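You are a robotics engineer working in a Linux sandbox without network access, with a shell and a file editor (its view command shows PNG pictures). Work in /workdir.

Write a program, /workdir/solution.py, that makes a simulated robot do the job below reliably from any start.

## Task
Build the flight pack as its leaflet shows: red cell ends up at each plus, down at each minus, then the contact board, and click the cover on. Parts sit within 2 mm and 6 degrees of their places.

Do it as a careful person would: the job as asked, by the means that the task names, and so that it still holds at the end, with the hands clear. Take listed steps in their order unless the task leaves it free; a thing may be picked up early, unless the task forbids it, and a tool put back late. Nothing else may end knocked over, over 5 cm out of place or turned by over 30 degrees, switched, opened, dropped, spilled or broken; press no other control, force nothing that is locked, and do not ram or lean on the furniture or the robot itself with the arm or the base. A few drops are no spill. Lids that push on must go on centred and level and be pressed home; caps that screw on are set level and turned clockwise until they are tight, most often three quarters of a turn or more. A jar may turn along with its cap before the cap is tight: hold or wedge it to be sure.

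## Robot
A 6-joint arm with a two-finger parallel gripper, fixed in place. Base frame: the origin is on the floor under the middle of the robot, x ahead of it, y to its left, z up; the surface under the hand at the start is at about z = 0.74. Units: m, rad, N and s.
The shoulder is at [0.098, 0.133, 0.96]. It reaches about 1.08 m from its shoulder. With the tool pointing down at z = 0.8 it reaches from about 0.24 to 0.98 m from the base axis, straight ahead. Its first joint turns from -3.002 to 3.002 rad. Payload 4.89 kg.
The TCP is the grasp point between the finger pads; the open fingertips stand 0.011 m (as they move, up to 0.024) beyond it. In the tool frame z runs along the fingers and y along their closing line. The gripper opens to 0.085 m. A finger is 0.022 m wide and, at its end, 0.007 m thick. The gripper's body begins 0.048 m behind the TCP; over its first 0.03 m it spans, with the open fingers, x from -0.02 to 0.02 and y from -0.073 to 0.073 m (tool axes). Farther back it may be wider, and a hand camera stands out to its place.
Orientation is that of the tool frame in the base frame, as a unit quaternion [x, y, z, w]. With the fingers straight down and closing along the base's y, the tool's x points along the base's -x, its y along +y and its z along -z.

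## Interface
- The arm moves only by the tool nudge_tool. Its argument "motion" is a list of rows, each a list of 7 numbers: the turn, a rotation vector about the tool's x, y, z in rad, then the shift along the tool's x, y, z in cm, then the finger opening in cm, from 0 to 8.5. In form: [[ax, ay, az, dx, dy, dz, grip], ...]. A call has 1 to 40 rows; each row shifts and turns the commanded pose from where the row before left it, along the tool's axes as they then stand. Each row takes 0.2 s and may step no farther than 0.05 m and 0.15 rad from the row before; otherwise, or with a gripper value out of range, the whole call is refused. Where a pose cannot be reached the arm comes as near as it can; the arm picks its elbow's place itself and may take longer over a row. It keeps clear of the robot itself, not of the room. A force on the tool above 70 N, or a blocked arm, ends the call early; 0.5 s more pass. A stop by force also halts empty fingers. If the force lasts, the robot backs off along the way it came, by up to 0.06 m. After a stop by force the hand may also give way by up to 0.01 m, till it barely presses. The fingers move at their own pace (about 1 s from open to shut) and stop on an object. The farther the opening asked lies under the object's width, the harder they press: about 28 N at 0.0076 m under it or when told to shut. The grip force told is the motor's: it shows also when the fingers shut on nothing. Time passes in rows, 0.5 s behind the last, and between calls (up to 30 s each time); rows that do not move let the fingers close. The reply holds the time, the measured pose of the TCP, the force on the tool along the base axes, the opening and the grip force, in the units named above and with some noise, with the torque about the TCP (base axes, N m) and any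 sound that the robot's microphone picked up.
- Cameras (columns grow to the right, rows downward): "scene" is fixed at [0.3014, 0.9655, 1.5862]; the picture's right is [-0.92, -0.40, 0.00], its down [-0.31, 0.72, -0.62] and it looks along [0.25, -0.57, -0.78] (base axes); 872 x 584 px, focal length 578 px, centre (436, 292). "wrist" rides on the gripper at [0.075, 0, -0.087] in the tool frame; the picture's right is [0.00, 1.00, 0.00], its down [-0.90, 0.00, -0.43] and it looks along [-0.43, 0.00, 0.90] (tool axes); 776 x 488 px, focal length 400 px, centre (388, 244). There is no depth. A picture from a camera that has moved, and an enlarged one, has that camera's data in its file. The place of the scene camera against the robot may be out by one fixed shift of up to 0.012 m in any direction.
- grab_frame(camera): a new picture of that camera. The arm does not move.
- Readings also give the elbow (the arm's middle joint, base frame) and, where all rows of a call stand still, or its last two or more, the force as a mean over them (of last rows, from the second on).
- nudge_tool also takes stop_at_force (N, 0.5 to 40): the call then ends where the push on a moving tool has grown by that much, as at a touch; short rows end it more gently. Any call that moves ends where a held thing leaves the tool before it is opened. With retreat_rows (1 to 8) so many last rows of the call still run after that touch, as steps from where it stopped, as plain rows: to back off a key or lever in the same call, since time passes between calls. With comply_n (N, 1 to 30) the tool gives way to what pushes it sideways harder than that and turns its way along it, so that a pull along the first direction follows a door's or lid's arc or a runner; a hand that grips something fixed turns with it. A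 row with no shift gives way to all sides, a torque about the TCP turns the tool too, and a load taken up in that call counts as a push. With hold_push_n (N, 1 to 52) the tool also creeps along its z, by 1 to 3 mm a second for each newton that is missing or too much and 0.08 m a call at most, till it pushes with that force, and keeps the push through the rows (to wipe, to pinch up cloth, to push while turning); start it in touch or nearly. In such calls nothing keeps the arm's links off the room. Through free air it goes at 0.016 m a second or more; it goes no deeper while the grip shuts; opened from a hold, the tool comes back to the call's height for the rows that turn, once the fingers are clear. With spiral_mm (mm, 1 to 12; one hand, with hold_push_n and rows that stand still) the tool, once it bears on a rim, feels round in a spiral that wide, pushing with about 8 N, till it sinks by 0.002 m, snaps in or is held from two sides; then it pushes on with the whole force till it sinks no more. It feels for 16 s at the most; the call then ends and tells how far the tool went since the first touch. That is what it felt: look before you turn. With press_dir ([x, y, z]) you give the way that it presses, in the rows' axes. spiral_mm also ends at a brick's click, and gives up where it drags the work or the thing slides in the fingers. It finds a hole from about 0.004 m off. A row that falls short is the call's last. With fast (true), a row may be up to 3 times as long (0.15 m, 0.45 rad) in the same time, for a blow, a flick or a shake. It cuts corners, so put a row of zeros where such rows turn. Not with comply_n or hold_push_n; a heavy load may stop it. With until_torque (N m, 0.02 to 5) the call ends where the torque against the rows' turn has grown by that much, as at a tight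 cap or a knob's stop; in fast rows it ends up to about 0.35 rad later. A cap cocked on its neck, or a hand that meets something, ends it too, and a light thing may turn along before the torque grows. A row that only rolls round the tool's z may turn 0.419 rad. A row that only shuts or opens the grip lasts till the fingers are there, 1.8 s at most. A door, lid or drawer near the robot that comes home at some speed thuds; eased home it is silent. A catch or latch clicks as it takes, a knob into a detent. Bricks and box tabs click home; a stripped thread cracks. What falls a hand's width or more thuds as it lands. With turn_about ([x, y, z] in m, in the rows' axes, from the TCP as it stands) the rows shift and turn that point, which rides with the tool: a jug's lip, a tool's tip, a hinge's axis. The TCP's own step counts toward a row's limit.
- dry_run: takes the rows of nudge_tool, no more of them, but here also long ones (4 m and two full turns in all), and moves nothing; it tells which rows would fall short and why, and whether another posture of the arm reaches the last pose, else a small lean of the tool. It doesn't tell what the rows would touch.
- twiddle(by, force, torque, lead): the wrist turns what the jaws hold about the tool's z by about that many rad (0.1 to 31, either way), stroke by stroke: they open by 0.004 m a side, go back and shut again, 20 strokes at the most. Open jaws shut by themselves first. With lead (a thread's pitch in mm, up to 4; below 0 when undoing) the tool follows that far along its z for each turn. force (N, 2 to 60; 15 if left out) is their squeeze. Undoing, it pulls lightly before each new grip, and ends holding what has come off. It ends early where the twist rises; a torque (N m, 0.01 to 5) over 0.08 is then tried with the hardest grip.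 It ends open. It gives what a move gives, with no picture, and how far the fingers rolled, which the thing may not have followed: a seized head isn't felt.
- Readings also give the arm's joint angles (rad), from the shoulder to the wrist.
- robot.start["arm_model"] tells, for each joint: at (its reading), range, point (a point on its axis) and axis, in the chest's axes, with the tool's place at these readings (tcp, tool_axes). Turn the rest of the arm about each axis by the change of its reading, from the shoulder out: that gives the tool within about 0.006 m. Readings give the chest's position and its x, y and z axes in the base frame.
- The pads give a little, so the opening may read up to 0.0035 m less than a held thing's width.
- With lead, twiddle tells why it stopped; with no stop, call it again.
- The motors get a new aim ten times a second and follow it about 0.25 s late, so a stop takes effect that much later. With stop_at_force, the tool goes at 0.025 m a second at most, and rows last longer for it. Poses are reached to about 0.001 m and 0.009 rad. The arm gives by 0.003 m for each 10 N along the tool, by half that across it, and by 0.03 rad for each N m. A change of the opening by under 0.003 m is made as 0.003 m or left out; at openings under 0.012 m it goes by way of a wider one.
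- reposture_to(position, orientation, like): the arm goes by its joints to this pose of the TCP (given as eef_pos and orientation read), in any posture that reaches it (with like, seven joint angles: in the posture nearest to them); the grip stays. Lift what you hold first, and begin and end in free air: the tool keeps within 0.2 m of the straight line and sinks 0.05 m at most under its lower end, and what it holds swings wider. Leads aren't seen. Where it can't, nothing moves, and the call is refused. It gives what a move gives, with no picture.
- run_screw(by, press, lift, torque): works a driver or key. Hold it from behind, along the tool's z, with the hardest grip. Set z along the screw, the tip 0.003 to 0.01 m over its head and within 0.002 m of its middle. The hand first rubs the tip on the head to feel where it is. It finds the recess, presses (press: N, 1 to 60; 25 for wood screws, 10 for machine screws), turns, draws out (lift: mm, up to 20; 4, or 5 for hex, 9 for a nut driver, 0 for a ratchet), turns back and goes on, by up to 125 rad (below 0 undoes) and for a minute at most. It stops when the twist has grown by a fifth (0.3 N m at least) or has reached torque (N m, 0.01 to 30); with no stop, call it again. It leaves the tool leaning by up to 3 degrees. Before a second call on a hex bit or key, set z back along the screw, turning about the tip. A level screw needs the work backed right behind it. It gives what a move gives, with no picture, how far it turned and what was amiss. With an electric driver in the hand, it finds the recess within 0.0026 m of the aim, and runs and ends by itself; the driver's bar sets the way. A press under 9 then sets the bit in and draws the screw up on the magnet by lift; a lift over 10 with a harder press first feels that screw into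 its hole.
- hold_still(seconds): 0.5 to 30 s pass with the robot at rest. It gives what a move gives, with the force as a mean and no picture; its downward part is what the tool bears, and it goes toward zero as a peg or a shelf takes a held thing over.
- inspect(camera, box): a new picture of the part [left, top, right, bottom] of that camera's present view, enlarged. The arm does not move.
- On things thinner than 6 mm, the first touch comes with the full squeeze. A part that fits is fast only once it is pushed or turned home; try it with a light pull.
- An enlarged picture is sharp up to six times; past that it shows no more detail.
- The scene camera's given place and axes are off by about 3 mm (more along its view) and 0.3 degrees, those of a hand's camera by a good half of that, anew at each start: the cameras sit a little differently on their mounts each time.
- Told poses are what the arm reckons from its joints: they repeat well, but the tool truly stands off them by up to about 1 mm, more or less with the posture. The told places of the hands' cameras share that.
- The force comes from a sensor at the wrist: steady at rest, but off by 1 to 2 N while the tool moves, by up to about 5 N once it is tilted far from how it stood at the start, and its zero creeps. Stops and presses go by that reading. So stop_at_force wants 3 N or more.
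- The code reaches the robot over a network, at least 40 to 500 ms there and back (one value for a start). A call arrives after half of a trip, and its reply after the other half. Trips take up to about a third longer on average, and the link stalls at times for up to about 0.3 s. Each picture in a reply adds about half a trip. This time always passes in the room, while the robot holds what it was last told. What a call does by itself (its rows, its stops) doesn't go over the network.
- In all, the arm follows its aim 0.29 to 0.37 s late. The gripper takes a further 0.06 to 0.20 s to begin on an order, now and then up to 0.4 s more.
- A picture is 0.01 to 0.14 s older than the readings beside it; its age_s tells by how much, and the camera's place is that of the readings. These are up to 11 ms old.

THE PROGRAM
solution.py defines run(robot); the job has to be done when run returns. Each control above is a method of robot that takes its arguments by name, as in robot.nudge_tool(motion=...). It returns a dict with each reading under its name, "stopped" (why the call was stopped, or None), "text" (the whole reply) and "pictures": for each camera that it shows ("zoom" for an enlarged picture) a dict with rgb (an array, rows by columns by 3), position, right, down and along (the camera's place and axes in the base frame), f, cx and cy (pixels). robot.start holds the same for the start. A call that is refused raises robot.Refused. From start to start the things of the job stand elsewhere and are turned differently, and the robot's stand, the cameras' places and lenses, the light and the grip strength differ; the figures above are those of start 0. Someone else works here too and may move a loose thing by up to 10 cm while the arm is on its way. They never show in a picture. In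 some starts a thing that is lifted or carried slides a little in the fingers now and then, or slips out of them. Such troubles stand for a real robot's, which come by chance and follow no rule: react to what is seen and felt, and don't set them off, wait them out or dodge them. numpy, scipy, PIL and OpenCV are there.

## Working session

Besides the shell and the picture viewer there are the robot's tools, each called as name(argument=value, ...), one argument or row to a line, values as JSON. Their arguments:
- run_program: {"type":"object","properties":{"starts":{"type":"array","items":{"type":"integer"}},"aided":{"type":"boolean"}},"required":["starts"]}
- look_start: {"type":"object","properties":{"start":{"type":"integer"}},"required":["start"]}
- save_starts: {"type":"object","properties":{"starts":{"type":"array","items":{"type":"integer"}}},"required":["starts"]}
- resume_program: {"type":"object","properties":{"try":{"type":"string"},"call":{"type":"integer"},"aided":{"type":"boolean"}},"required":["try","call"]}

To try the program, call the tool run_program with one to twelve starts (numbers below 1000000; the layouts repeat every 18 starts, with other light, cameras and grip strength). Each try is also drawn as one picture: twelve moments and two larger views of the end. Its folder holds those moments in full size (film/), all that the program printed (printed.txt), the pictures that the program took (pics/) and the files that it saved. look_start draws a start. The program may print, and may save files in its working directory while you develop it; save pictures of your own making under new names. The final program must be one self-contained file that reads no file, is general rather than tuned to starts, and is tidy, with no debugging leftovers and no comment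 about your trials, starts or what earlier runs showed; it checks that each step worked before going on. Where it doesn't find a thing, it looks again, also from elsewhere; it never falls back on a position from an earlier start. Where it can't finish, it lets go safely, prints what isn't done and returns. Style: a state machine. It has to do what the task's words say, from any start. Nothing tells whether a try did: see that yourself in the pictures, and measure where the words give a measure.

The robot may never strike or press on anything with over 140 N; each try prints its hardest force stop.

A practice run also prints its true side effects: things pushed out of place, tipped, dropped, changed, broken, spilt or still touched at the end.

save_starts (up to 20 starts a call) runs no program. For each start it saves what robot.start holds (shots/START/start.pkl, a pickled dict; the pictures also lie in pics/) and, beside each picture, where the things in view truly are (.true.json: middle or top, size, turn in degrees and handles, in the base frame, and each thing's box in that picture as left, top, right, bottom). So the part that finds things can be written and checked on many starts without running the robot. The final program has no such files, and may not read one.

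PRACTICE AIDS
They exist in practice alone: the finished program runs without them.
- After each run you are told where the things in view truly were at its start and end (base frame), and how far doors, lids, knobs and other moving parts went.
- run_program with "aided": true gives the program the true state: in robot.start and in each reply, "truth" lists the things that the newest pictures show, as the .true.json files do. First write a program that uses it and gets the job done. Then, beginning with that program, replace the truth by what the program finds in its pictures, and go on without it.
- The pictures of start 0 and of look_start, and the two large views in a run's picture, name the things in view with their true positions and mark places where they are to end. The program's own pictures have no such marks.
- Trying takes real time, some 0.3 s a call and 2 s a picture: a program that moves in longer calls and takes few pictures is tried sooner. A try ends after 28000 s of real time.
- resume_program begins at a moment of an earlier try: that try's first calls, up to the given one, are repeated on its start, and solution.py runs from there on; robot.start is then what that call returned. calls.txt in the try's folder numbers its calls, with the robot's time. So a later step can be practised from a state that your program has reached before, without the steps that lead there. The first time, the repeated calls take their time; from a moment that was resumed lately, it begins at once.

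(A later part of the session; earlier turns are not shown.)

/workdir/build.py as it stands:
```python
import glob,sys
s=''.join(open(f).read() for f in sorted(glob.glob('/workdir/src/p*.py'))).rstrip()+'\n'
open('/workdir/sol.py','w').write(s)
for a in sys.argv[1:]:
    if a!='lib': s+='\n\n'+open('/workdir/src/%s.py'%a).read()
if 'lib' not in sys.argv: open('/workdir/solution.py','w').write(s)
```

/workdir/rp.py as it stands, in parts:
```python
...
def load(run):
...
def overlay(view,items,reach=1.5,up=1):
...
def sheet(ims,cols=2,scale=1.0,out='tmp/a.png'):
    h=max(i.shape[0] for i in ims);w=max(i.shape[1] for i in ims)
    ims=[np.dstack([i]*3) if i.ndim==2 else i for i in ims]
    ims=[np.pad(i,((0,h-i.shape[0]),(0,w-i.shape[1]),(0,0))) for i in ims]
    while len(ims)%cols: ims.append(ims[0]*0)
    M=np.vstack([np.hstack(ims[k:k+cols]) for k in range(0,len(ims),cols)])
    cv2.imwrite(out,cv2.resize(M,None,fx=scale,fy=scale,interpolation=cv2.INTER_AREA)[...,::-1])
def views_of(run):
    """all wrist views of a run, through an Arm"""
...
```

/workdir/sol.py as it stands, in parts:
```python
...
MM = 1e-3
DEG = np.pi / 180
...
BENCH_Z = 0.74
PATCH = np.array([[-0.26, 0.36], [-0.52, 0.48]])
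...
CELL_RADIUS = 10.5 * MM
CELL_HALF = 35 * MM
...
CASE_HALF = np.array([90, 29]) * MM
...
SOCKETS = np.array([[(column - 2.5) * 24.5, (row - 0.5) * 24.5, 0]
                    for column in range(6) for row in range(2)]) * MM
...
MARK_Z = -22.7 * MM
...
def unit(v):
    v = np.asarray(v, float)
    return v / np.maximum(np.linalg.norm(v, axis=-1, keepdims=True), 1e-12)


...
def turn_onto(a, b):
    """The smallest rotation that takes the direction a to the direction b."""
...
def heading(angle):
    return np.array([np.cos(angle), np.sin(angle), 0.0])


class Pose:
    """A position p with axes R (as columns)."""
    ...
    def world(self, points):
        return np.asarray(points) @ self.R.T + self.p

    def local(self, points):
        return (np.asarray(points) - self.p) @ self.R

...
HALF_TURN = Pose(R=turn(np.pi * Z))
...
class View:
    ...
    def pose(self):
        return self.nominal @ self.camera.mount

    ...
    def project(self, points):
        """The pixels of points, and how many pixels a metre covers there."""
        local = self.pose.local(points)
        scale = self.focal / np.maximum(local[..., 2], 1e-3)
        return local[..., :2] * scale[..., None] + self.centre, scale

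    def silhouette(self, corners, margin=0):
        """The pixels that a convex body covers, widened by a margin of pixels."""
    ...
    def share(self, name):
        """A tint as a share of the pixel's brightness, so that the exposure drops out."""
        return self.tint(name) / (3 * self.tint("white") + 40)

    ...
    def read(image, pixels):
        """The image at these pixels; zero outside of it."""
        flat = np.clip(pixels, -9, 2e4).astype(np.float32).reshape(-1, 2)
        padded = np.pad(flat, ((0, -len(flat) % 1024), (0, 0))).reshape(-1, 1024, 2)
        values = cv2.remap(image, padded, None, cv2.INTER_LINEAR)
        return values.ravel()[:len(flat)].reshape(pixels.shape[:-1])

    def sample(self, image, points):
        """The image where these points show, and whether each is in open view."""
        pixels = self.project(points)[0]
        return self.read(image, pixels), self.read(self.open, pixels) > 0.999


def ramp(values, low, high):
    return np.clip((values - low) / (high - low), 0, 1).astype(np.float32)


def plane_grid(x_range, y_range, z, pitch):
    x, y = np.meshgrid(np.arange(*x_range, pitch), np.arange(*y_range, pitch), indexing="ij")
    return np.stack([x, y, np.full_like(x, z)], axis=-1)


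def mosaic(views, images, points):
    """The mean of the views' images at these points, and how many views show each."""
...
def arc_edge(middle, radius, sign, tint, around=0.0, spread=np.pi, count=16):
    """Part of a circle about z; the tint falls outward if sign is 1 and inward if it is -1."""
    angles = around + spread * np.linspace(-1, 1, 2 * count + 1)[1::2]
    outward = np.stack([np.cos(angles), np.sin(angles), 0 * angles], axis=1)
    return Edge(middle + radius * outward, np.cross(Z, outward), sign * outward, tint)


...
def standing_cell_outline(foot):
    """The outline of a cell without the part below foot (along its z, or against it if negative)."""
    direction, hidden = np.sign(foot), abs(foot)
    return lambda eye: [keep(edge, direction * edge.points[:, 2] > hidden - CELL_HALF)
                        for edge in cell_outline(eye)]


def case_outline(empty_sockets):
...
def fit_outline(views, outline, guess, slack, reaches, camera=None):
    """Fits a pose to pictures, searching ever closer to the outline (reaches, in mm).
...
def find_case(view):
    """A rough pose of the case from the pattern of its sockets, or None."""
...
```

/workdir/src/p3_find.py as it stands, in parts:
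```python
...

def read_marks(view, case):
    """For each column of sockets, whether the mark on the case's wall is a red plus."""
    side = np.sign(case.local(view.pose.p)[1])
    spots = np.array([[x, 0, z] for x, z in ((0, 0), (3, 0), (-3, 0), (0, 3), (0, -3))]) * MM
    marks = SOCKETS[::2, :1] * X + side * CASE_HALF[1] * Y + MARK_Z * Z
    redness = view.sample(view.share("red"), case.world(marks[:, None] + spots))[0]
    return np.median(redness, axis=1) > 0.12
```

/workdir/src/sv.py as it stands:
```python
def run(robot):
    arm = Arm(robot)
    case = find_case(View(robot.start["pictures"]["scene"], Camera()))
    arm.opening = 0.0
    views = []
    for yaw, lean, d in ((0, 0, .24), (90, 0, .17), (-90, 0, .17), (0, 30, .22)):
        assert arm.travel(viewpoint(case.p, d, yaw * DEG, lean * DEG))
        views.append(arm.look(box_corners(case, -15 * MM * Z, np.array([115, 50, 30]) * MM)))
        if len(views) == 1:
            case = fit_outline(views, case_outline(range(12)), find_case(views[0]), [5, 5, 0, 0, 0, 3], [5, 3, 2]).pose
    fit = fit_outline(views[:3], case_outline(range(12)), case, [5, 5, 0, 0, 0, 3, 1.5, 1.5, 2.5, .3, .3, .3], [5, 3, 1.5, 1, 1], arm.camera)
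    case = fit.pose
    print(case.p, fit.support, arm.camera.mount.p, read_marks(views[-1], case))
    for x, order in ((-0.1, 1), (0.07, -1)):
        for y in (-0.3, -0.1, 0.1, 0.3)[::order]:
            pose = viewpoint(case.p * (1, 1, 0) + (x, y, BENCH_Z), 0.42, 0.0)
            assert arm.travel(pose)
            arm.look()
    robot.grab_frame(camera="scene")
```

run_program(
  starts=[1,5,9,10,11,12,14,15],
  aided=true,
)

```text
start 1: the program ran to its end; ended at 42 s after 25 calls; force stops 0; side effects: none; picture: runs/011_start1/film.png
truly, at the start (base frame, m): purple lithium cell middle [0.436, 0.603, 0.775], turned 58.0 degrees; purple lithium cell middle [0.451, 0.185, 0.775], turned 177.0 degrees; purple lithium cell middle [0.542, 0.655, 0.781], turned -10.0 degrees; purple lithium cell middle [0.532, 0.602, 0.781], turned -10.0 degrees; purple lithium cell middle [0.579, 0.716, 0.781], turned 112.0 degrees; purple lithium cell middle [0.652, 0.652, 0.753], turned -115.0 degrees; purple lithium cell middle [0.51, 0.251, 0.781], turned 0.0 degrees; purple lithium cell middle [0.564, 0.251, 0.781], turned 0.0 degrees; purple lithium cell middle [0.511, 0.514, 0.775], turned -21.0 degrees; purple lithium cell middle [0.532, 0.311, 0.775], turned 132.0 degrees; purple lithium cell middle [0.51, 0.143, 0.781], turned 0.0 degrees; purple lithium cell middle [0.564, 0.143, 0.781], turned 0.0 degrees; green contact board middle [0.724, 0.533, 0.759], turned 82.0 degrees; pack cover middle [0.696, 0.231, 0.767], turned -98.0 degrees; green cell stand middle [0.537, 0.197, 0.752], turned -90.0 degrees; green signal lead middle [0.652, 0.04, 0.743]
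truly, at the end (base frame, m): purple lithium cell middle [0.436, 0.603, 0.775], turned 58.0 degrees; purple lithium cell middle [0.451, 0.185, 0.775], turned 177.0 degrees; purple lithium cell middle [0.542, 0.655, 0.781], turned -10.0 degrees; purple lithium cell middle [0.532, 0.602, 0.781], turned -10.0 degrees; purple lithium cell middle [0.579, 0.716, 0.781], turned 112.0 degrees; purple lithium cell middle [0.652, 0.652, 0.753], turned -115.0 degrees; purple lithium cell middle [0.51, 0.251, 0.781], turned 0.0 degrees; purple lithium cell middle [0.564, 0.251, 0.781], turned 0.0 degrees; purple lithium cell middle [0.511, 0.514, 0.775], turned -21.0 degrees; purple lithium cell middle [0.532, 0.311, 0.775], turned 132.0 degrees; purple lithium cell middle [0.51, 0.143, 0.781], turned 0.0 degrees; purple lithium cell middle [0.564, 0.143, 0.781], turned 0.0 degrees; green contact board middle [0.724, 0.533, 0.759], turned 82.0 degrees; pack cover middle [0.696, 0.231, 0.767], turned -98.0 degrees; green signal lead middle [0.652, 0.04, 0.743]; green signal plug middle [0.761, 0.062, 0.746], turned -90.0 degrees
[0.59691696 0.410094   0.78999999] 0.9070796460176991 [ 0.00012132  0.00032038 -0.00108506] [ True False  True False  True False]

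start 5: the program ran to its end; ended at 40 s after 25 calls; force stops 0; side effects: none; picture: runs/011_start5/film.png
truly, at the start (base frame, m): purple lithium cell middle [0.523, 0.741, 0.75], turned -159.0 degrees; purple lithium cell middle [0.5, 0.193, 0.775], turned 98.0 degrees; purple lithium cell middle [0.53, 0.624, 0.781], turned -19.0 degrees; purple lithium cell middle [0.513, 0.573, 0.781], turned -19.0 degrees; purple lithium cell middle [0.544, 0.756, 0.775], turned 3.0 degrees; purple lithium cell middle [0.66, 0.717, 0.775], turned -172.0 degrees; purple lithium cell middle [0.56, 0.251, 0.781], turned 0.0 degrees; purple lithium cell middle [0.614, 0.251, 0.781], turned 0.0 degrees; purple lithium cell middle [0.679, 0.591, 0.775], turned -23.0 degrees; purple lithium cell middle [0.67, 0.155, 0.775], turned 2.0 degrees; purple lithium cell middle [0.56, 0.143, 0.781], turned 0.0 degrees; purple lithium cell middle [0.614, 0.143, 0.781], turned 0.0 degrees; green contact board middle [0.772, 0.581, 0.764], turned 81.0 degrees; pack cover middle [0.749, 0.366, 0.767], turned 75.0 degrees; green cell stand middle [0.587, 0.197, 0.752], turned -90.0 degrees; green signal lead middle [0.702, 0.04, 0.743]
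truly, at the end (base frame, m): purple lithium cell middle [0.523, 0.741, 0.75], turned -159.0 degrees; purple lithium cell middle [0.5, 0.193, 0.775], turned 98.0 degrees; purple lithium cell middle [0.53, 0.624, 0.781], turned -19.0 degrees; purple lithium cell middle [0.513, 0.573, 0.781], turned -19.0 degrees; purple lithium cell middle [0.544, 0.756, 0.775], turned 3.0 degrees; purple lithium cell middle [0.66, 0.717, 0.775], turned -172.0 degrees; purple lithium cell middle [0.56, 0.251, 0.781], turned 0.0 degrees; purple lithium cell middle [0.614, 0.251, 0.781], turned 0.0 degrees; purple lithium cell middle [0.679, 0.591, 0.775], turned -23.0 degrees; purple lithium cell middle [0.67, 0.155, 0.775], turned 2.0 degrees; purple lithium cell middle [0.56, 0.143, 0.781], turned 0.0 degrees; purple lithium cell middle [0.614, 0.143, 0.781], turned 0.0 degrees; green contact board middle [0.772, 0.581, 0.764], turned 81.0 degrees; pack cover middle [0.749, 0.366, 0.767], turned 75.0 degrees; green signal lead middle [0.702, 0.04, 0.743]; green signal plug middle [0.811, 0.062, 0.746], turned -90.0 degrees
[0.64646692 0.40980799 0.78999999] 0.9172821270310192 [ 0.00192673  0.0003468  -0.00077396] [ True False  True False  True False]

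start 9: the program ran to its end; ended at 38 s after 25 calls; force stops 0; side effects: none; picture: runs/011_start9/film.png
truly, at the start (base frame, m): purple lithium cell middle [0.485, 0.575, 0.775], turned -123.0 degrees; purple lithium cell middle [0.485, 0.172, 0.775], turned 118.0 degrees; purple lithium cell middle [0.559, 0.623, 0.781], turned -1.0 degrees; purple lithium cell middle [0.558, 0.569, 0.781], turned -1.0 degrees; purple lithium cell middle [0.673, 0.665, 0.75], turned -92.0 degrees; purple lithium cell middle [0.73, 0.619, 0.775], turned 153.0 degrees; purple lithium cell middle [0.622, 0.247, 0.781], turned -31.0 degrees; purple lithium cell middle [0.668, 0.219, 0.781], turned -31.0 degrees; purple lithium cell middle [0.532, 0.415, 0.775], turned -33.0 degrees; purple lithium cell middle [0.64, 0.173, 0.781], turned -31.0 degrees; purple lithium cell middle [0.566, 0.155, 0.781], turned -31.0 degrees; purple lithium cell middle [0.612, 0.127, 0.781], turned -31.0 degrees; green contact board middle [0.813, 0.474, 0.764], turned -74.0 degrees; pack cover middle [0.803, 0.263, 0.767], turned -73.0 degrees; cell case middle [0.647, 0.41, 0.782], turned -90.0 degrees; white cell stand middle [0.586, 0.622, 0.752], turned -91.0 degrees
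truly, at the end (base frame, m): purple lithium cell middle [0.485, 0.575, 0.775], turned -123.0 degrees; purple lithium cell middle [0.485, 0.172, 0.775], turned 118.0 degrees; purple lithium cell middle [0.559, 0.623, 0.781], turned -1.0 degrees; purple lithium cell middle [0.558, 0.569, 0.781], turned -1.0 degrees; purple lithium cell middle [0.673, 0.665, 0.75], turned -92.0 degrees; purple lithium cell middle [0.73, 0.619, 0.775], turned 153.0 degrees; purple lithium cell middle [0.622, 0.247, 0.781], turned -31.0 degrees; purple lithium cell middle [0.668, 0.219, 0.781], turned -31.0 degrees; purple lithium cell middle [0.532, 0.415, 0.775], turned -33.0 degrees; purple lithium cell middle [0.64, 0.173, 0.781], turned -31.0 degrees; purple lithium cell middle [0.566, 0.155, 0.781], turned -31.0 degrees; purple lithium cell middle [0.612, 0.127, 0.781], turned -31.0 degrees; green contact board middle [0.813, 0.474, 0.764], turned -74.0 degrees; pack cover middle [0.803, 0.263, 0.767], turned -73.0 degrees; green signal lead middle [0.702, 0.04, 0.743]; green cell stand middle [0.617, 0.187, 0.752], turned -121.0 degrees
[0.64703138 0.41010416 0.79      ] 0.8707280832095097 [-0.00090333  0.00091722  0.00019811] [ True False  True False  True False]

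start 10: the program ran to its end; ended at 44 s after 25 calls; force stops 0; side effects: none; picture: runs/011_start10/film.png
truly, at the start (base frame, m): purple lithium cell middle [0.627, 0.516, 0.775], turned -30.0 degrees; purple lithium cell middle [0.51, 0.064, 0.781], turned -4.0 degrees; purple lithium cell middle [0.51, 0.504, 0.781], turned -3.0 degrees; purple lithium cell middle [0.508, 0.45, 0.781], turned -3.0 degrees; purple lithium cell middle [0.717, 0.621, 0.775], turned 144.0 degrees; purple lithium cell middle [0.685, 0.446, 0.775], turned -154.0 degrees; purple lithium cell middle [0.514, 0.118, 0.781], turned -4.0 degrees; purple lithium cell middle [0.568, 0.115, 0.781], turned -4.0 degrees; purple lithium cell middle [0.621, 0.458, 0.75], turned -94.0 degrees; purple lithium cell middle [0.569, 0.188, 0.775], turned -35.0 degrees; purple lithium cell middle [0.507, 0.01, 0.781], turned -4.0 degrees; purple lithium cell middle [0.561, 0.007, 0.781], turned -4.0 degrees; green contact board middle [0.786, 0.447, 0.764], turned -82.0 degrees; pack cover middle [0.738, 0.208, 0.767], turned 79.0 degrees; cell case middle [0.647, 0.31, 0.782], turned -90.0 degrees; white cell stand middle [0.537, 0.503, 0.752], turned -93.0 degrees
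truly, at the end (base frame, m): purple lithium cell middle [0.627, 0.516, 0.775], turned -30.0 degrees; purple lithium cell middle [0.51, 0.064, 0.781], turned -4.0 degrees; purple lithium cell middle [0.51, 0.504, 0.781], turned -3.0 degrees; purple lithium cell middle [0.508, 0.45, 0.781], turned -3.0 degrees; purple lithium cell middle [0.685, 0.446, 0.775], turned -154.0 degrees; purple lithium cell middle [0.514, 0.118, 0.781], turned -4.0 degrees; purple lithium cell middle [0.568, 0.115, 0.781], turned -4.0 degrees; purple lithium cell middle [0.621, 0.458, 0.75], turned -94.0 degrees; purple lithium cell middle [0.569, 0.188, 0.775], turned -35.0 degrees; purple lithium cell middle [0.507, 0.01, 0.781], turned -4.0 degrees; purple lithium cell middle [0.561, 0.007, 0.781], turned -4.0 degrees; green contact board middle [0.786, 0.447, 0.764], turned -82.0 degrees; pack cover middle [0.738, 0.208, 0.767], turned 79.0 degrees; green signal lead middle [0.702, -0.06, 0.743]; green signal plug middle [0.811, -0.038, 0.746], turned -90.0 degrees; green signal plug middle [0.811, -0.082, 0.746], turned -90.0 degrees
[0.64700333 0.30976083 0.78999999] 0.9252199413489736 [-0.00132074  0.00030163 -0.00099943] [ True False  True False  True False]

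start 11: the program ran to its end; ended at 42 s after 25 calls; force stops 0; side effects: none; picture: runs/011_start11/film.png
truly, at the start (base frame, m): purple lithium cell middle [0.711, 0.701, 0.775], turned 133.0 degrees; purple lithium cell middle [0.539, 0.305, 0.775], turned 139.0 degrees; purple lithium cell middle [0.524, 0.606, 0.781], turned 0.0 degrees; purple lithium cell middle [0.524, 0.552, 0.781], turned 0.0 degrees; purple lithium cell middle [0.597, 0.729, 0.775], turned 37.0 degrees; purple lithium cell middle [0.699, 0.64, 0.775], turned 17.0 degrees; purple lithium cell middle [0.562, 0.238, 0.781], turned -1.0 degrees; purple lithium cell middle [0.616, 0.237, 0.781], turned -1.0 degrees; purple lithium cell middle [0.684, 0.549, 0.775], turned 173.0 degrees; purple lithium cell middle [0.726, 0.274, 0.775], turned -69.0 degrees; purple lithium cell middle [0.561, 0.13, 0.781], turned -1.0 degrees; purple lithium cell middle [0.615, 0.129, 0.781], turned -1.0 degrees; green contact board middle [0.778, 0.454, 0.758], turned 65.0 degrees; pack cover middle [0.793, 0.243, 0.767], turned -90.0 degrees; green signal lead middle [0.702, 0.04, 0.743]; yellow signal lead middle [0.702, -0.05, 0.743]
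truly, at the end (base frame, m): purple lithium cell middle [0.711, 0.701, 0.775], turned 133.0 degrees; purple lithium cell middle [0.539, 0.305, 0.775], turned 139.0 degrees; purple lithium cell middle [0.524, 0.606, 0.781], turned 0.0 degrees; purple lithium cell middle [0.524, 0.552, 0.781], turned 0.0 degrees; purple lithium cell middle [0.597, 0.729, 0.775], turned 37.0 degrees; purple lithium cell middle [0.699, 0.64, 0.775], turned 17.0 degrees; purple lithium cell middle [0.562, 0.238, 0.781], turned -1.0 degrees; purple lithium cell middle [0.616, 0.237, 0.781], turned -1.0 degrees; purple lithium cell middle [0.684, 0.549, 0.775], turned 173.0 degrees; purple lithium cell middle [0.726, 0.274, 0.775], turned -69.0 degrees; purple lithium cell middle [0.561, 0.13, 0.781], turned -1.0 degrees; purple lithium cell middle [0.615, 0.129, 0.781], turned -1.0 degrees; green contact board middle [0.778, 0.454, 0.758], turned 65.0 degrees; pack cover middle [0.793, 0.243, 0.767], turned -90.0 degrees; green signal lead middle [0.702, 0.04, 0.743]; green signal plug middle [0.811, 0.062, 0.746], turned -90.0 degrees
[0.64714711 0.4098234  0.78999999] 0.920704845814978 [-0.00054981  0.00127675 -0.00144711] [ True False  True False  True False]

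start 12: the program ran to its end; ended at 48 s after 25 calls; force stops 0; side effects: none; picture: runs/011_start12/film.png
truly, at the start (base frame, m): purple lithium cell middle [0.459, 0.748, 0.775], turned -55.0 degrees; purple lithium cell middle [0.454, 0.345, 0.775], turned 65.0 degrees; purple lithium cell middle [0.473, 0.566, 0.781], turned 1.0 degrees; purple lithium cell middle [0.474, 0.512, 0.781], turned 1.0 degrees; purple lithium cell middle [0.54, 0.71, 0.775], turned -61.0 degrees; purple lithium cell middle [0.625, 0.739, 0.775], turned -97.0 degrees; purple lithium cell middle [0.581, 0.257, 0.781], turned -29.0 degrees; purple lithium cell middle [0.628, 0.231, 0.781], turned -29.0 degrees; purple lithium cell middle [0.594, 0.625, 0.775], turned 134.0 degrees; purple lithium cell middle [0.627, 0.191, 0.781], turned 67.0 degrees; purple lithium cell middle [0.528, 0.162, 0.781], turned -29.0 degrees; purple lithium cell middle [0.575, 0.136, 0.781], turned -29.0 degrees; green contact board middle [0.721, 0.556, 0.759], turned -80.0 degrees; pack cover middle [0.714, 0.334, 0.767], turned 84.0 degrees; white cell stand middle [0.5, 0.566, 0.752], turned -89.0 degrees; cell case middle [0.597, 0.41, 0.782], turned -90.0 degrees
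truly, at the end (base frame, m): purple lithium cell middle [0.459, 0.748, 0.775], turned -55.0 degrees; purple lithium cell middle [0.454, 0.345, 0.775], turned 65.0 degrees; purple lithium cell middle [0.473, 0.566, 0.781], turned 1.0 degrees; purple lithium cell middle [0.474, 0.512, 0.781], turned 1.0 degrees; purple lithium cell middle [0.54, 0.71, 0.775], turned -61.0 degrees; purple lithium cell middle [0.625, 0.739, 0.775], turned -97.0 degrees; purple lithium cell middle [0.581, 0.257, 0.781], turned -29.0 degrees; purple lithium cell middle [0.628, 0.231, 0.781], turned -29.0 degrees; purple lithium cell middle [0.594, 0.625, 0.775], turned 134.0 degrees; purple lithium cell middle [0.627, 0.191, 0.781], turned 67.0 degrees; purple lithium cell middle [0.528, 0.162, 0.781], turned -29.0 degrees; purple lithium cell middle [0.575, 0.136, 0.781], turned -29.0 degrees; green contact board middle [0.721, 0.556, 0.759], turned -80.0 degrees; pack cover middle [0.714, 0.334, 0.767], turned 84.0 degrees; green signal lead middle [0.652, 0.04, 0.743]; green cell stand middle [0.578, 0.197, 0.752], turned -119.0 degrees
[0.59709614 0.40917293 0.78999999] 0.9369501466275659 [ 0.00115657  0.00104245 -0.00313012] [ True False  True False  True False]

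start 14: the program ran to its end; ended at 44 s after 25 calls; force stops 0; side effects: none; picture: runs/011_start14/film.png
truly, at the start (base frame, m): purple lithium cell middle [0.605, 0.665, 0.775], turned 14.0 degrees; purple lithium cell middle [0.462, 0.205, 0.775], turned 161.0 degrees; purple lithium cell middle [0.463, 0.596, 0.781], turned -9.0 degrees; purple lithium cell middle [0.455, 0.542, 0.781], turned -9.0 degrees; purple lithium cell middle [0.661, 0.707, 0.775], turned -158.0 degrees; purple lithium cell middle [0.609, 0.568, 0.775], turned -3.0 degrees; purple lithium cell middle [0.536, 0.233, 0.781], turned 9.0 degrees; purple lithium cell middle [0.59, 0.242, 0.781], turned 9.0 degrees; purple lithium cell middle [0.502, 0.47, 0.775], turned -10.0 degrees; purple lithium cell middle [0.653, 0.213, 0.75], turned 101.0 degrees; purple lithium cell middle [0.554, 0.126, 0.781], turned 9.0 degrees; purple lithium cell middle [0.607, 0.135, 0.781], turned 9.0 degrees; green contact board middle [0.728, 0.534, 0.764], turned -105.0 degrees; pack cover middle [0.732, 0.296, 0.767], turned -92.0 degrees; yellow signal lead middle [0.652, -0.05, 0.743]; green signal lead middle [0.652, 0.04, 0.743]
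truly, at the end (base frame, m): purple lithium cell middle [0.605, 0.665, 0.775], turned 14.0 degrees; purple lithium cell middle [0.462, 0.205, 0.775], turned 161.0 degrees; purple lithium cell middle [0.463, 0.596, 0.781], turned -9.0 degrees; purple lithium cell middle [0.455, 0.542, 0.781], turned -9.0 degrees; purple lithium cell middle [0.661, 0.707, 0.775], turned -158.0 degrees; purple lithium cell middle [0.609, 0.568, 0.775], turned -3.0 degrees; purple lithium cell middle [0.536, 0.233, 0.781], turned 9.0 degrees; purple lithium cell middle [0.59, 0.242, 0.781], turned 9.0 degrees; purple lithium cell middle [0.502, 0.47, 0.775], turned -10.0 degrees; purple lithium cell middle [0.653, 0.213, 0.75], turned 101.0 degrees; purple lithium cell middle [0.554, 0.126, 0.781], turned 9.0 degrees; purple lithium cell middle [0.607, 0.135, 0.781], turned 9.0 degrees; green contact board middle [0.728, 0.534, 0.764], turned -105.0 degrees; pack cover middle [0.732, 0.296, 0.767], turned -92.0 degrees; green signal lead middle [0.652, 0.04, 0.743]; green cell stand middle [0.572, 0.184, 0.752], turned -81.0 degrees
[0.59732878 0.41014752 0.79000001] 0.8785185185185185 [ 3.64373421e-04 -1.66291425e-03  1.66242636e-05] [ True False  True False  True False]

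start 15: the program ran to its end; ended at 44 s after 25 calls; force stops 0; side effects: none; picture: runs/011_start15/film.png
truly, at the start (base frame, m): purple lithium cell middle [0.429, 0.603, 0.781], turned -34.0 degrees; purple lithium cell middle [0.526, -0.02, 0.775], turned 12.0 degrees; purple lithium cell middle [0.451, 0.53, 0.781], turned 3.0 degrees; purple lithium cell middle [0.454, 0.476, 0.781], turned 3.0 degrees; purple lithium cell middle [0.538, 0.649, 0.75], turned -19.0 degrees; purple lithium cell middle [0.538, 0.417, 0.775], turned 2.0 degrees; purple lithium cell middle [0.51, 0.151, 0.781], turned 0.0 degrees; purple lithium cell middle [0.564, 0.151, 0.781], turned 0.0 degrees; purple lithium cell middle [0.634, 0.477, 0.775], turned -32.0 degrees; purple lithium cell middle [0.508, 0.206, 0.775], turned 172.0 degrees; purple lithium cell middle [0.51, 0.043, 0.781], turned 0.0 degrees; purple lithium cell middle [0.564, 0.043, 0.781], turned 0.0 degrees; green contact board middle [0.702, 0.435, 0.764], turned -90.0 degrees; pack cover middle [0.686, 0.211, 0.767], turned -97.0 degrees; cell case middle [0.597, 0.31, 0.782], turned -90.0 degrees; green cell stand middle [0.537, 0.097, 0.752], turned -90.0 degrees
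truly, at the end (base frame, m): purple lithium cell middle [0.429, 0.603, 0.781], turned -34.0 degrees; purple lithium cell middle [0.526, -0.02, 0.775], turned 12.0 degrees; purple lithium cell middle [0.451, 0.53, 0.781], turned 3.0 degrees; purple lithium cell middle [0.454, 0.476, 0.781], turned 3.0 degrees; purple lithium cell middle [0.538, 0.649, 0.75], turned -19.0 degrees; purple lithium cell middle [0.538, 0.417, 0.775], turned 2.0 degrees; purple lithium cell middle [0.51, 0.151, 0.781], turned 0.0 degrees; purple lithium cell middle [0.564, 0.151, 0.781], turned 0.0 degrees; purple lithium cell middle [0.634, 0.477, 0.775], turned -32.0 degrees; purple lithium cell middle [0.508, 0.206, 0.775], turned 172.0 degrees; purple lithium cell middle [0.51, 0.043, 0.781], turned 0.0 degrees; purple lithium cell middle [0.564, 0.043, 0.781], turned 0.0 degrees; green contact board middle [0.702, 0.435, 0.764], turned -90.0 degrees; pack cover middle [0.686, 0.211, 0.767], turned -97.0 degrees; green signal lead middle [0.652, -0.06, 0.743]; green signal plug middle [0.761, -0.038, 0.746], turned -90.0 degrees
[0.59698141 0.3102105  0.78999999] 0.8634361233480177 [ 0.00073544 -0.0011049  -0.00375629] [ True False  True False  True False]
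```

```bash
cd /workdir
cat >> rp.py <<'EOF'
SURVEYS={s:'010_start%d'%s for s in (0,2,3,6,7,8)}|{s:'011_start%d'%s for s in (1,5,9,10,11,12,14,15)}|{s:'009_start%d'%s for s in (13,16,17)}
def survey(s):
    import os
    arm,vs,r=views_of(SURVEYS[s]); fn='tmp/cal%d.pkl'%s
    if not os.path.exists(fn):
        case=find_case(vs[0 if '011' in SURVEYS[s] else 2])
        f=fit_outline(vs[:3],case_outline(range(12)),case,[5,5,0,0,0,3,1.5,1.5,2.5,.3,.3,.3],[5,3,1.5,1,1],arm.camera)
        pickle.dump((f.pose.p,f.pose.R,arm.camera.mount.p,arm.camera.mount.R),open(fn,'wb'))
    a=pickle.load(open(fn,'rb')); arm.camera.mount=Pose(*a[2:])
    return vs[4:],Pose(*a[:2]),r.start['truth'],vs[:4]
EOF
cat > t5.py <<'EOF'
from rp import *
ims=[]
for s,k in ((16,2),(13,1),(5,2),(12,5)):
    vs,case,truth,_=survey(s); v=vs[k]
    ims+= [v.rgb.astype(np.uint8)[:380], np.clip(128+v.share('cell')*400,0,255).astype(np.uint8)[:380], np.clip(128+v.share('red')*400,0,255).astype(np.uint8)[:380]]
sheet(ims,3,0.7)
EOF
python3 t5.py
```

```text
(no output)
```

View /workdir/tmp/a.png

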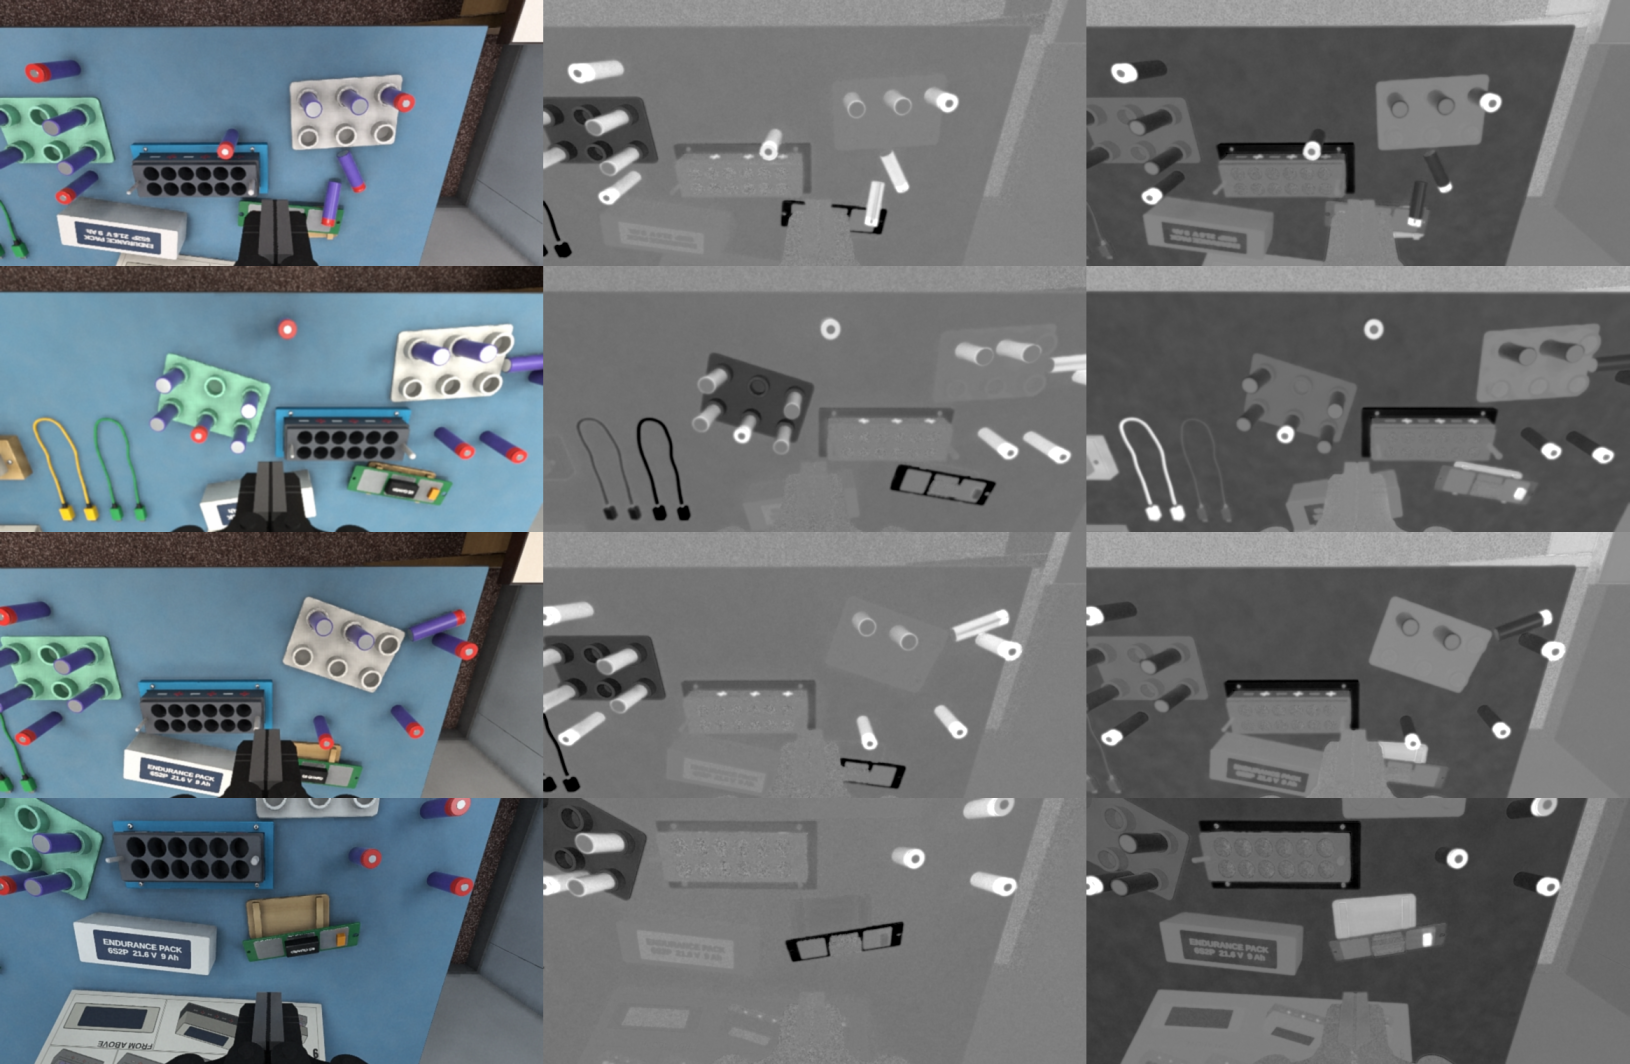

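```bash
cd /workdir && python3 - <<'EOF'
s=open('src/p3_find.py').read()
a=s.index('def read_marks')
s=s[:a]+'''def by_marks(view, case):
    """The case's pose turned so that its first column is the one marked plus, or None."""
    spots = np.array([[x, 0, z] for x, z in ((0, 0), (3, 0), (-3, 0), (0, 3), (0, -3))]) * MM
    wall = np.sign(case.local(view.pose.p)[1]) * CASE_HALF[1] * Y + MARK_Z * Z
    marks = SOCKETS[::2, :1] * X + wall
    plus = np.median(view.sample(view.share("red"), case.world(marks[:, None] + spots))[0], axis=1) > 0.1
    votes = int(plus[::2].sum()) - int(plus[1::2].sum())
    return None if votes == 0 else case if votes > 0 else case @ HALF_TURN


def patch_grid(case, z, pitch):
    return plane_grid(case.p[0] + PATCH[0], case.p[1] + PATCH[1], z, pitch)


def bench_likeness(view):
    """How much each pixel looks like the bare bench, from 0 to 1."""
    colour = np.stack([view.share("red"), view.share("cell")], axis=-1)
    bluish = (colour[..., 0] < -0.07) & (np.abs(colour[..., 1] + 0.03) < 0.05)
    if not bluish.any():
        return np.zeros_like(view.open)
    apart = (colour - np.median(colour[bluish], axis=0)) / (0.075, 0.04)
    return 1 - ramp(np.linalg.norm(apart, axis=-1), 0.7, 1.3)


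def cell_likeness(view):
    return ramp(view.share("cell"), 0.05, 0.12)


def cell_hull(cell, margin=0.0):
    ring = arc_edge(0, CELL_RADIUS + margin, 1, "cell").points
    return cell.world(np.concatenate([ring + end * (CELL_HALF + margin) * Z for end in (-1, 1)]))


def stands(cell):
    return abs(cell.R[2, 2]) > np.cos(12 * DEG)


def cell_at(middle, axis):
    return Pose(middle, turn_onto(Z, unit(axis)))


def fit_cell(views, guess, slack, reaches):
    outline = standing_cell_outline(np.sign(guess.R[2, 2]) * 20 * MM) if stands(guess) else cell_outline
    return fit_outline(views, outline, guess, slack, reaches)


def red_end_forward(views, cell):
    """The cell with its z towards its red end; an end that can't be seen is the lower one."""
    ring = arc_edge(0, 7.5 * MM, 1, "red", count=8).points
    upward = cell.R[:, 2] * (1 if cell.R[2, 2] >= 0 else -1)
    cell = cell_at(cell.p, upward)
    images = [ramp(view.share("red"), 0.08, 0.2) for view in views]
    upper, lower = (mosaic(views, images, cell.world(ring + end * 33.5 * MM * Z))[0].mean() for end in (1, -1))
    return cell if upper > max(0.6 * lower, 0.2) else cell_at(cell.p, -upward)


def cell_guesses(views, evidence, case):
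    """Likely cells, best first: lines through the peaks of the views' summed evidence."""
    pitch = 4 * MM
    grid = patch_grid(case, BENCH_Z + 2.5 * MM, pitch)[:, :, None] + pitch * np.arange(22)[:, None] * Z
    volume = sum(view.read(cv2.GaussianBlur(image, (0, 0), 3), view.project(grid)[0])
                 for view, image in zip(views, evidence))
    peaks = (volume == ndimage.maximum_filter(volume, 5)) & (volume > 1.1)
    axes = np.array([heading(yaw) * np.cos(rise) + np.sin(rise) * Z
                     for rise in np.array([0, 12, 25, 40, 55]) * DEG for yaw in np.arange(0, 360, 10) * DEG])
    axes, slides = np.repeat(axes, 9, axis=0), np.tile(np.linspace(-28, 28, 9) * MM, len(axes))
    guesses = []
    for peak in grid[peaks]:
        middles = np.vstack([peak + slides[:, None] * axes, [*peak[:2], BENCH_Z + CELL_HALF + 3 * MM]])
        lines = middles[:, None] + np.linspace(-27, 27, 7)[:, None] * MM * np.vstack([axes, Z])[:, None]
        lines[-1] = 0.7 * (lines[-1] - middles[-1]) + middles[-1] + 9 * MM * Z
        scores = ndimage.map_coordinates(volume, ((lines - grid[0, 0, 0]) / pitch).T, order=1).mean(axis=0)
        scores[lines[..., 2].min(axis=1) < BENCH_Z + 6 * MM] = 0
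        best = scores[:-1].argmax()
        guesses.append((scores[best], cell_at(middles[best], axes[best])))
        guesses.append((1.25 * scores[-1], cell_at(middles[-1], Z)))
    return [cell for score, cell in sorted(guesses, key=lambda guess: -guess[0]) if score > 1.0]


def find_cells(views, case, known):
    """The cells in the pictures other than the known ones. Each takes up the pixels it explains."""
    evidence = [(cell_likeness(view) - bench_likeness(view) - ramp(view.share("green"), 0.08, 0.12))
                * view.open for view in views]

    def explain(cell):
        for view, image in zip(views, evidence):
            image[view.silhouette(cell_hull(cell), 2) & (image > 0)] = 0

    def backed(cell):
        inside = cell.world(np.array([[x, y, z] for x, y in ((5, 0), (-5, 0), (0, 5), (0, -5))
                                      for z in range(-27, 28, 6)]) * MM)
        shares = np.array([view.sample(image, inside)[0].mean() for view, image in zip(views, evidence)])
        return (shares > 0.25).sum() >= 2 and shares.sum() > 0.9

    cells = []
    for cell in known:
        explain(cell)
    for _ in range(3):
        count = len(cells)
        for guess in cell_guesses(views, evidence, case):
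            if not backed(guess):
                continue
            guess = red_end_forward(views, guess)
            tilt = 0.5 if stands(guess) else 10
            cell, support = fit_cell(views, guess, [5, 5, 6, tilt, tilt, 0], [8, 6, 4, 3])
            if support > 0.5 and backed(cell) and all(np.linalg.norm(cell.p - other.p) > 15 * MM
                                                      for other in cells + known):
                cells.append(red_end_forward(views, cell))
                explain(cell)
        if len(cells) == count:
            break
    return cells


'''
open('src/p3_find.py','w').write(s)
EOF
python3 build.py lib; cat > t6.py <<'EOF'
from rp import *
import time,sys
for s in (map(int,sys.argv[1:]) if sys.argv[1:] else sorted(SURVEYS)):
    vs,case,truth,cv=survey(s); t=time.time()
    cells=find_cells(vs,case,[]); t=time.time()-t
    T=[x for x in truth if 'lithium' in x['name']]
    err=[];bad=[];used=set()
    for c in cells:
        k=min(range(len(T)),key=lambda k:np.linalg.norm(c.p-T[k]['centre'])); e=(c.p-T[k]['centre'])*1000
        dt=np.degrees(np.arccos(c.R[2,2]))-T[k]['tilt']
        if np.abs(e).max()>4 or abs(dt)>8: bad.append((c.p.round(3),c.R[:,2].round(2)))
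        else: err.append([*e,dt]); used.add(k)
    print(s,len(cells),'t %.1f'%t,'max',np.abs(err).max(0).round(1),'mean',np.mean(err,0).round(1),'BAD',bad,'MISS',[(T[k]['centre'],T[k]['tilt']) for k in range(len(T)) if k not in used])
EOF
python3 t6.py
```

```text
0 12 t 1.9 max [1.3 0.8 1.6 0.3] mean [-0.5  0.2  0.7 -0. ] BAD [] MISS []
1 12 t 1.9 max [1.1 0.5 1.7 0.6] mean [-0.5  0.1  0.8  0. ] BAD [] MISS []
2 12 t 1.6 max [1.5 1.2 1.2 0.3] mean [ 0.9  0.6  0.2 -0. ] BAD [] MISS []
3 9 t 2.0 max [2.  1.  2.2 0.3] mean [-0.4 -0.3  0.4  0. ] BAD [] MISS [([0.505, 0.561, 0.781], 180), ([0.517, 0.509, 0.781], 180), ([0.623, 0.159, 0.781], 180)]
5 12 t 2.6 max [1.3 0.9 1.7 0.3] mean [-0.9 -0.4  0.8 -0. ] BAD [(array([0.521, 0.74 , 0.755]), array([-0.27,  0.93, -0.24]))] MISS [([0.523, 0.741, 0.75], 90)]
6 12 t 1.7 max [1.9 1.1 1.6 0.4] mean [-1.2  0.4  0.8 -0. ] BAD [] MISS []
7 11 t 1.8 max [0.7 0.7 2.1 0.3] mean [-0.3  0.1  0.5  0. ] BAD [] MISS [([0.527, 0.169, 0.781], 180)]
8 12 t 2.0 max [0.7 1.3 1.9 0.3] mean [0.1 0.8 1.2 0. ] BAD [] MISS []
9 12 t 2.0 max [1.2 0.7 1.6 0.9] mean [-0.7  0.   0.5  0.1] BAD [] MISS []
10 8 t 1.4 max [0.4 0.8 2.  0.5] mean [-0.1  0.5  0.7  0.1] BAD [] MISS [([0.514, 0.118, 0.781], 180), ([0.568, 0.115, 0.781], 180), ([0.507, 0.01, 0.781], 180), ([0.561, 0.007, 0.781], 180)]
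11 11 t 1.9 max [1.3 1.7 2.  0.4] mean [ 0.4 -0.6  0.1  0. ] BAD [] MISS [([0.561, 0.13, 0.781], 180)]
12 12 t 1.6 max [1.6 1.9 1.8 0.3] mean [-0.5 -1.3  0.2 -0. ] BAD [] MISS []
13 11 t 2.7 max [0.7 1.  2.3 0.3] mean [ 0.1  0.5  1.2 -0. ] BAD [] MISS [([0.636, 0.667, 0.75], 90)]
14 12 t 1.9 max [1.6 1.2 2.  1.1] mean [ 0.8 -0.8  0.9  0.1] BAD [] MISS []
15 12 t 1.4 max [1.1 0.7 2.4 0.8] mean [-0.1 -0.   0.9  0. ] BAD [] MISS []
16 11 t 1.9 max [1.1 1.3 1.8 0.9] mean [0.3 0.8 0.7 0.1] BAD [] MISS [([0.56, 0.193, 0.781], 180)]
17 12 t 1.8 max [0.8 1.  1.1 0.2] mean [-0.1  0.5  0.2 -0. ] BAD [] MISS []
```

```bash
cd /workdir && cat > t7.py <<'EOF'
from rp import *
ims=[]
for s,p,ax in ((3,[0.505,0.561,0.781],-Z),(3,[0.623,0.159,0.781],-Z),(10,[0.507,0.01,0.781],-Z),(10,[0.568,0.115,0.781],-Z),(13,[0.636,0.667,0.75],heading(np.radians(96))),(5,[0.523,0.741,0.75],heading(np.radians(111)))):
    vs,case,truth,cv=survey(s)
    c=cell_at(np.array(p),ax)
    f=fit_cell(vs,c,[5,5,6,.5,.5,0] if stands(c) else [5,5,6,10,10,0],[8,6,4,3])
    ev=[(cell_likeness(view) - bench_likeness(view) - ramp(view.share("green"), 0.08, 0.12))* view.open for view in vs]
    inside = c.world(np.array([[x, y, z] for x, y in ((5, 0), (-5, 0), (0, 5), (0, -5)) for z in range(-27, 28, 6)]) * MM)
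    print(s,f.pose.p.round(4),f.pose.R[:,2].round(2),round(f.support,2),np.array([v.sample(e,inside)[0].mean() for v,e in zip(vs,ev)]).round(2))
    row=[]
    for v,e in zip(vs,ev):
        u=v.project(c.p)[0].astype(int)
        if 0<u[0]<776 and 0<u[1]<400:
            o=overlay(v,[(standing_cell_outline(-0.02) if stands(c) else cell_outline,f.pose)],3,2); o=np.pad(o,((100,100),(100,100),(0,0)))
            ee=cv2.resize(np.pad((128+127*e).clip(0,255).astype(np.uint8),50),None,fx=2,fy=2)
            row+=[o[2*u[1]+20:2*u[1]+180,2*u[0]+20:2*u[0]+180],ee[2*u[1]+20:2*u[1]+180,2*u[0]+20:2*u[0]+180]]
    ims+=(row+[np.zeros((160,160,3),np.uint8)]*10)[:10]
sheet(ims,10)
EOF
python3 t7.py
```

```text
3 [0.5047 0.5612 0.7803] [ 0.  0. -1.] 0.49 [0.   0.88 0.61 0.6  0.   0.   0.   0.  ]
3 [0.6235 0.1597 0.7836] [ 0.  0. -1.] 0.45 [ 0.54  0.58  0.76  0.    0.    0.75  0.29 -0.04]
10 [0.5069 0.0105 0.7816] [-0.  0. -1.] 0.69 [0.02 0.52 0.   0.   0.   0.   0.   0.  ]
10 [0.5679 0.1152 0.7816] [ 0.  0. -1.] 0.72 [0.22 0.05 0.8  0.   0.   0.   0.   0.  ]
13 [0.6362 0.6676 0.7506] [-0.09  1.   -0.02] 0.67 [0.   0.75 1.   1.   0.   0.   0.   0.  ]
5 [0.5225 0.74   0.7496] [-0.36  0.93  0.01] 0.84 [0. 0. 1. 1. 0. 0. 0. 0.]
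```

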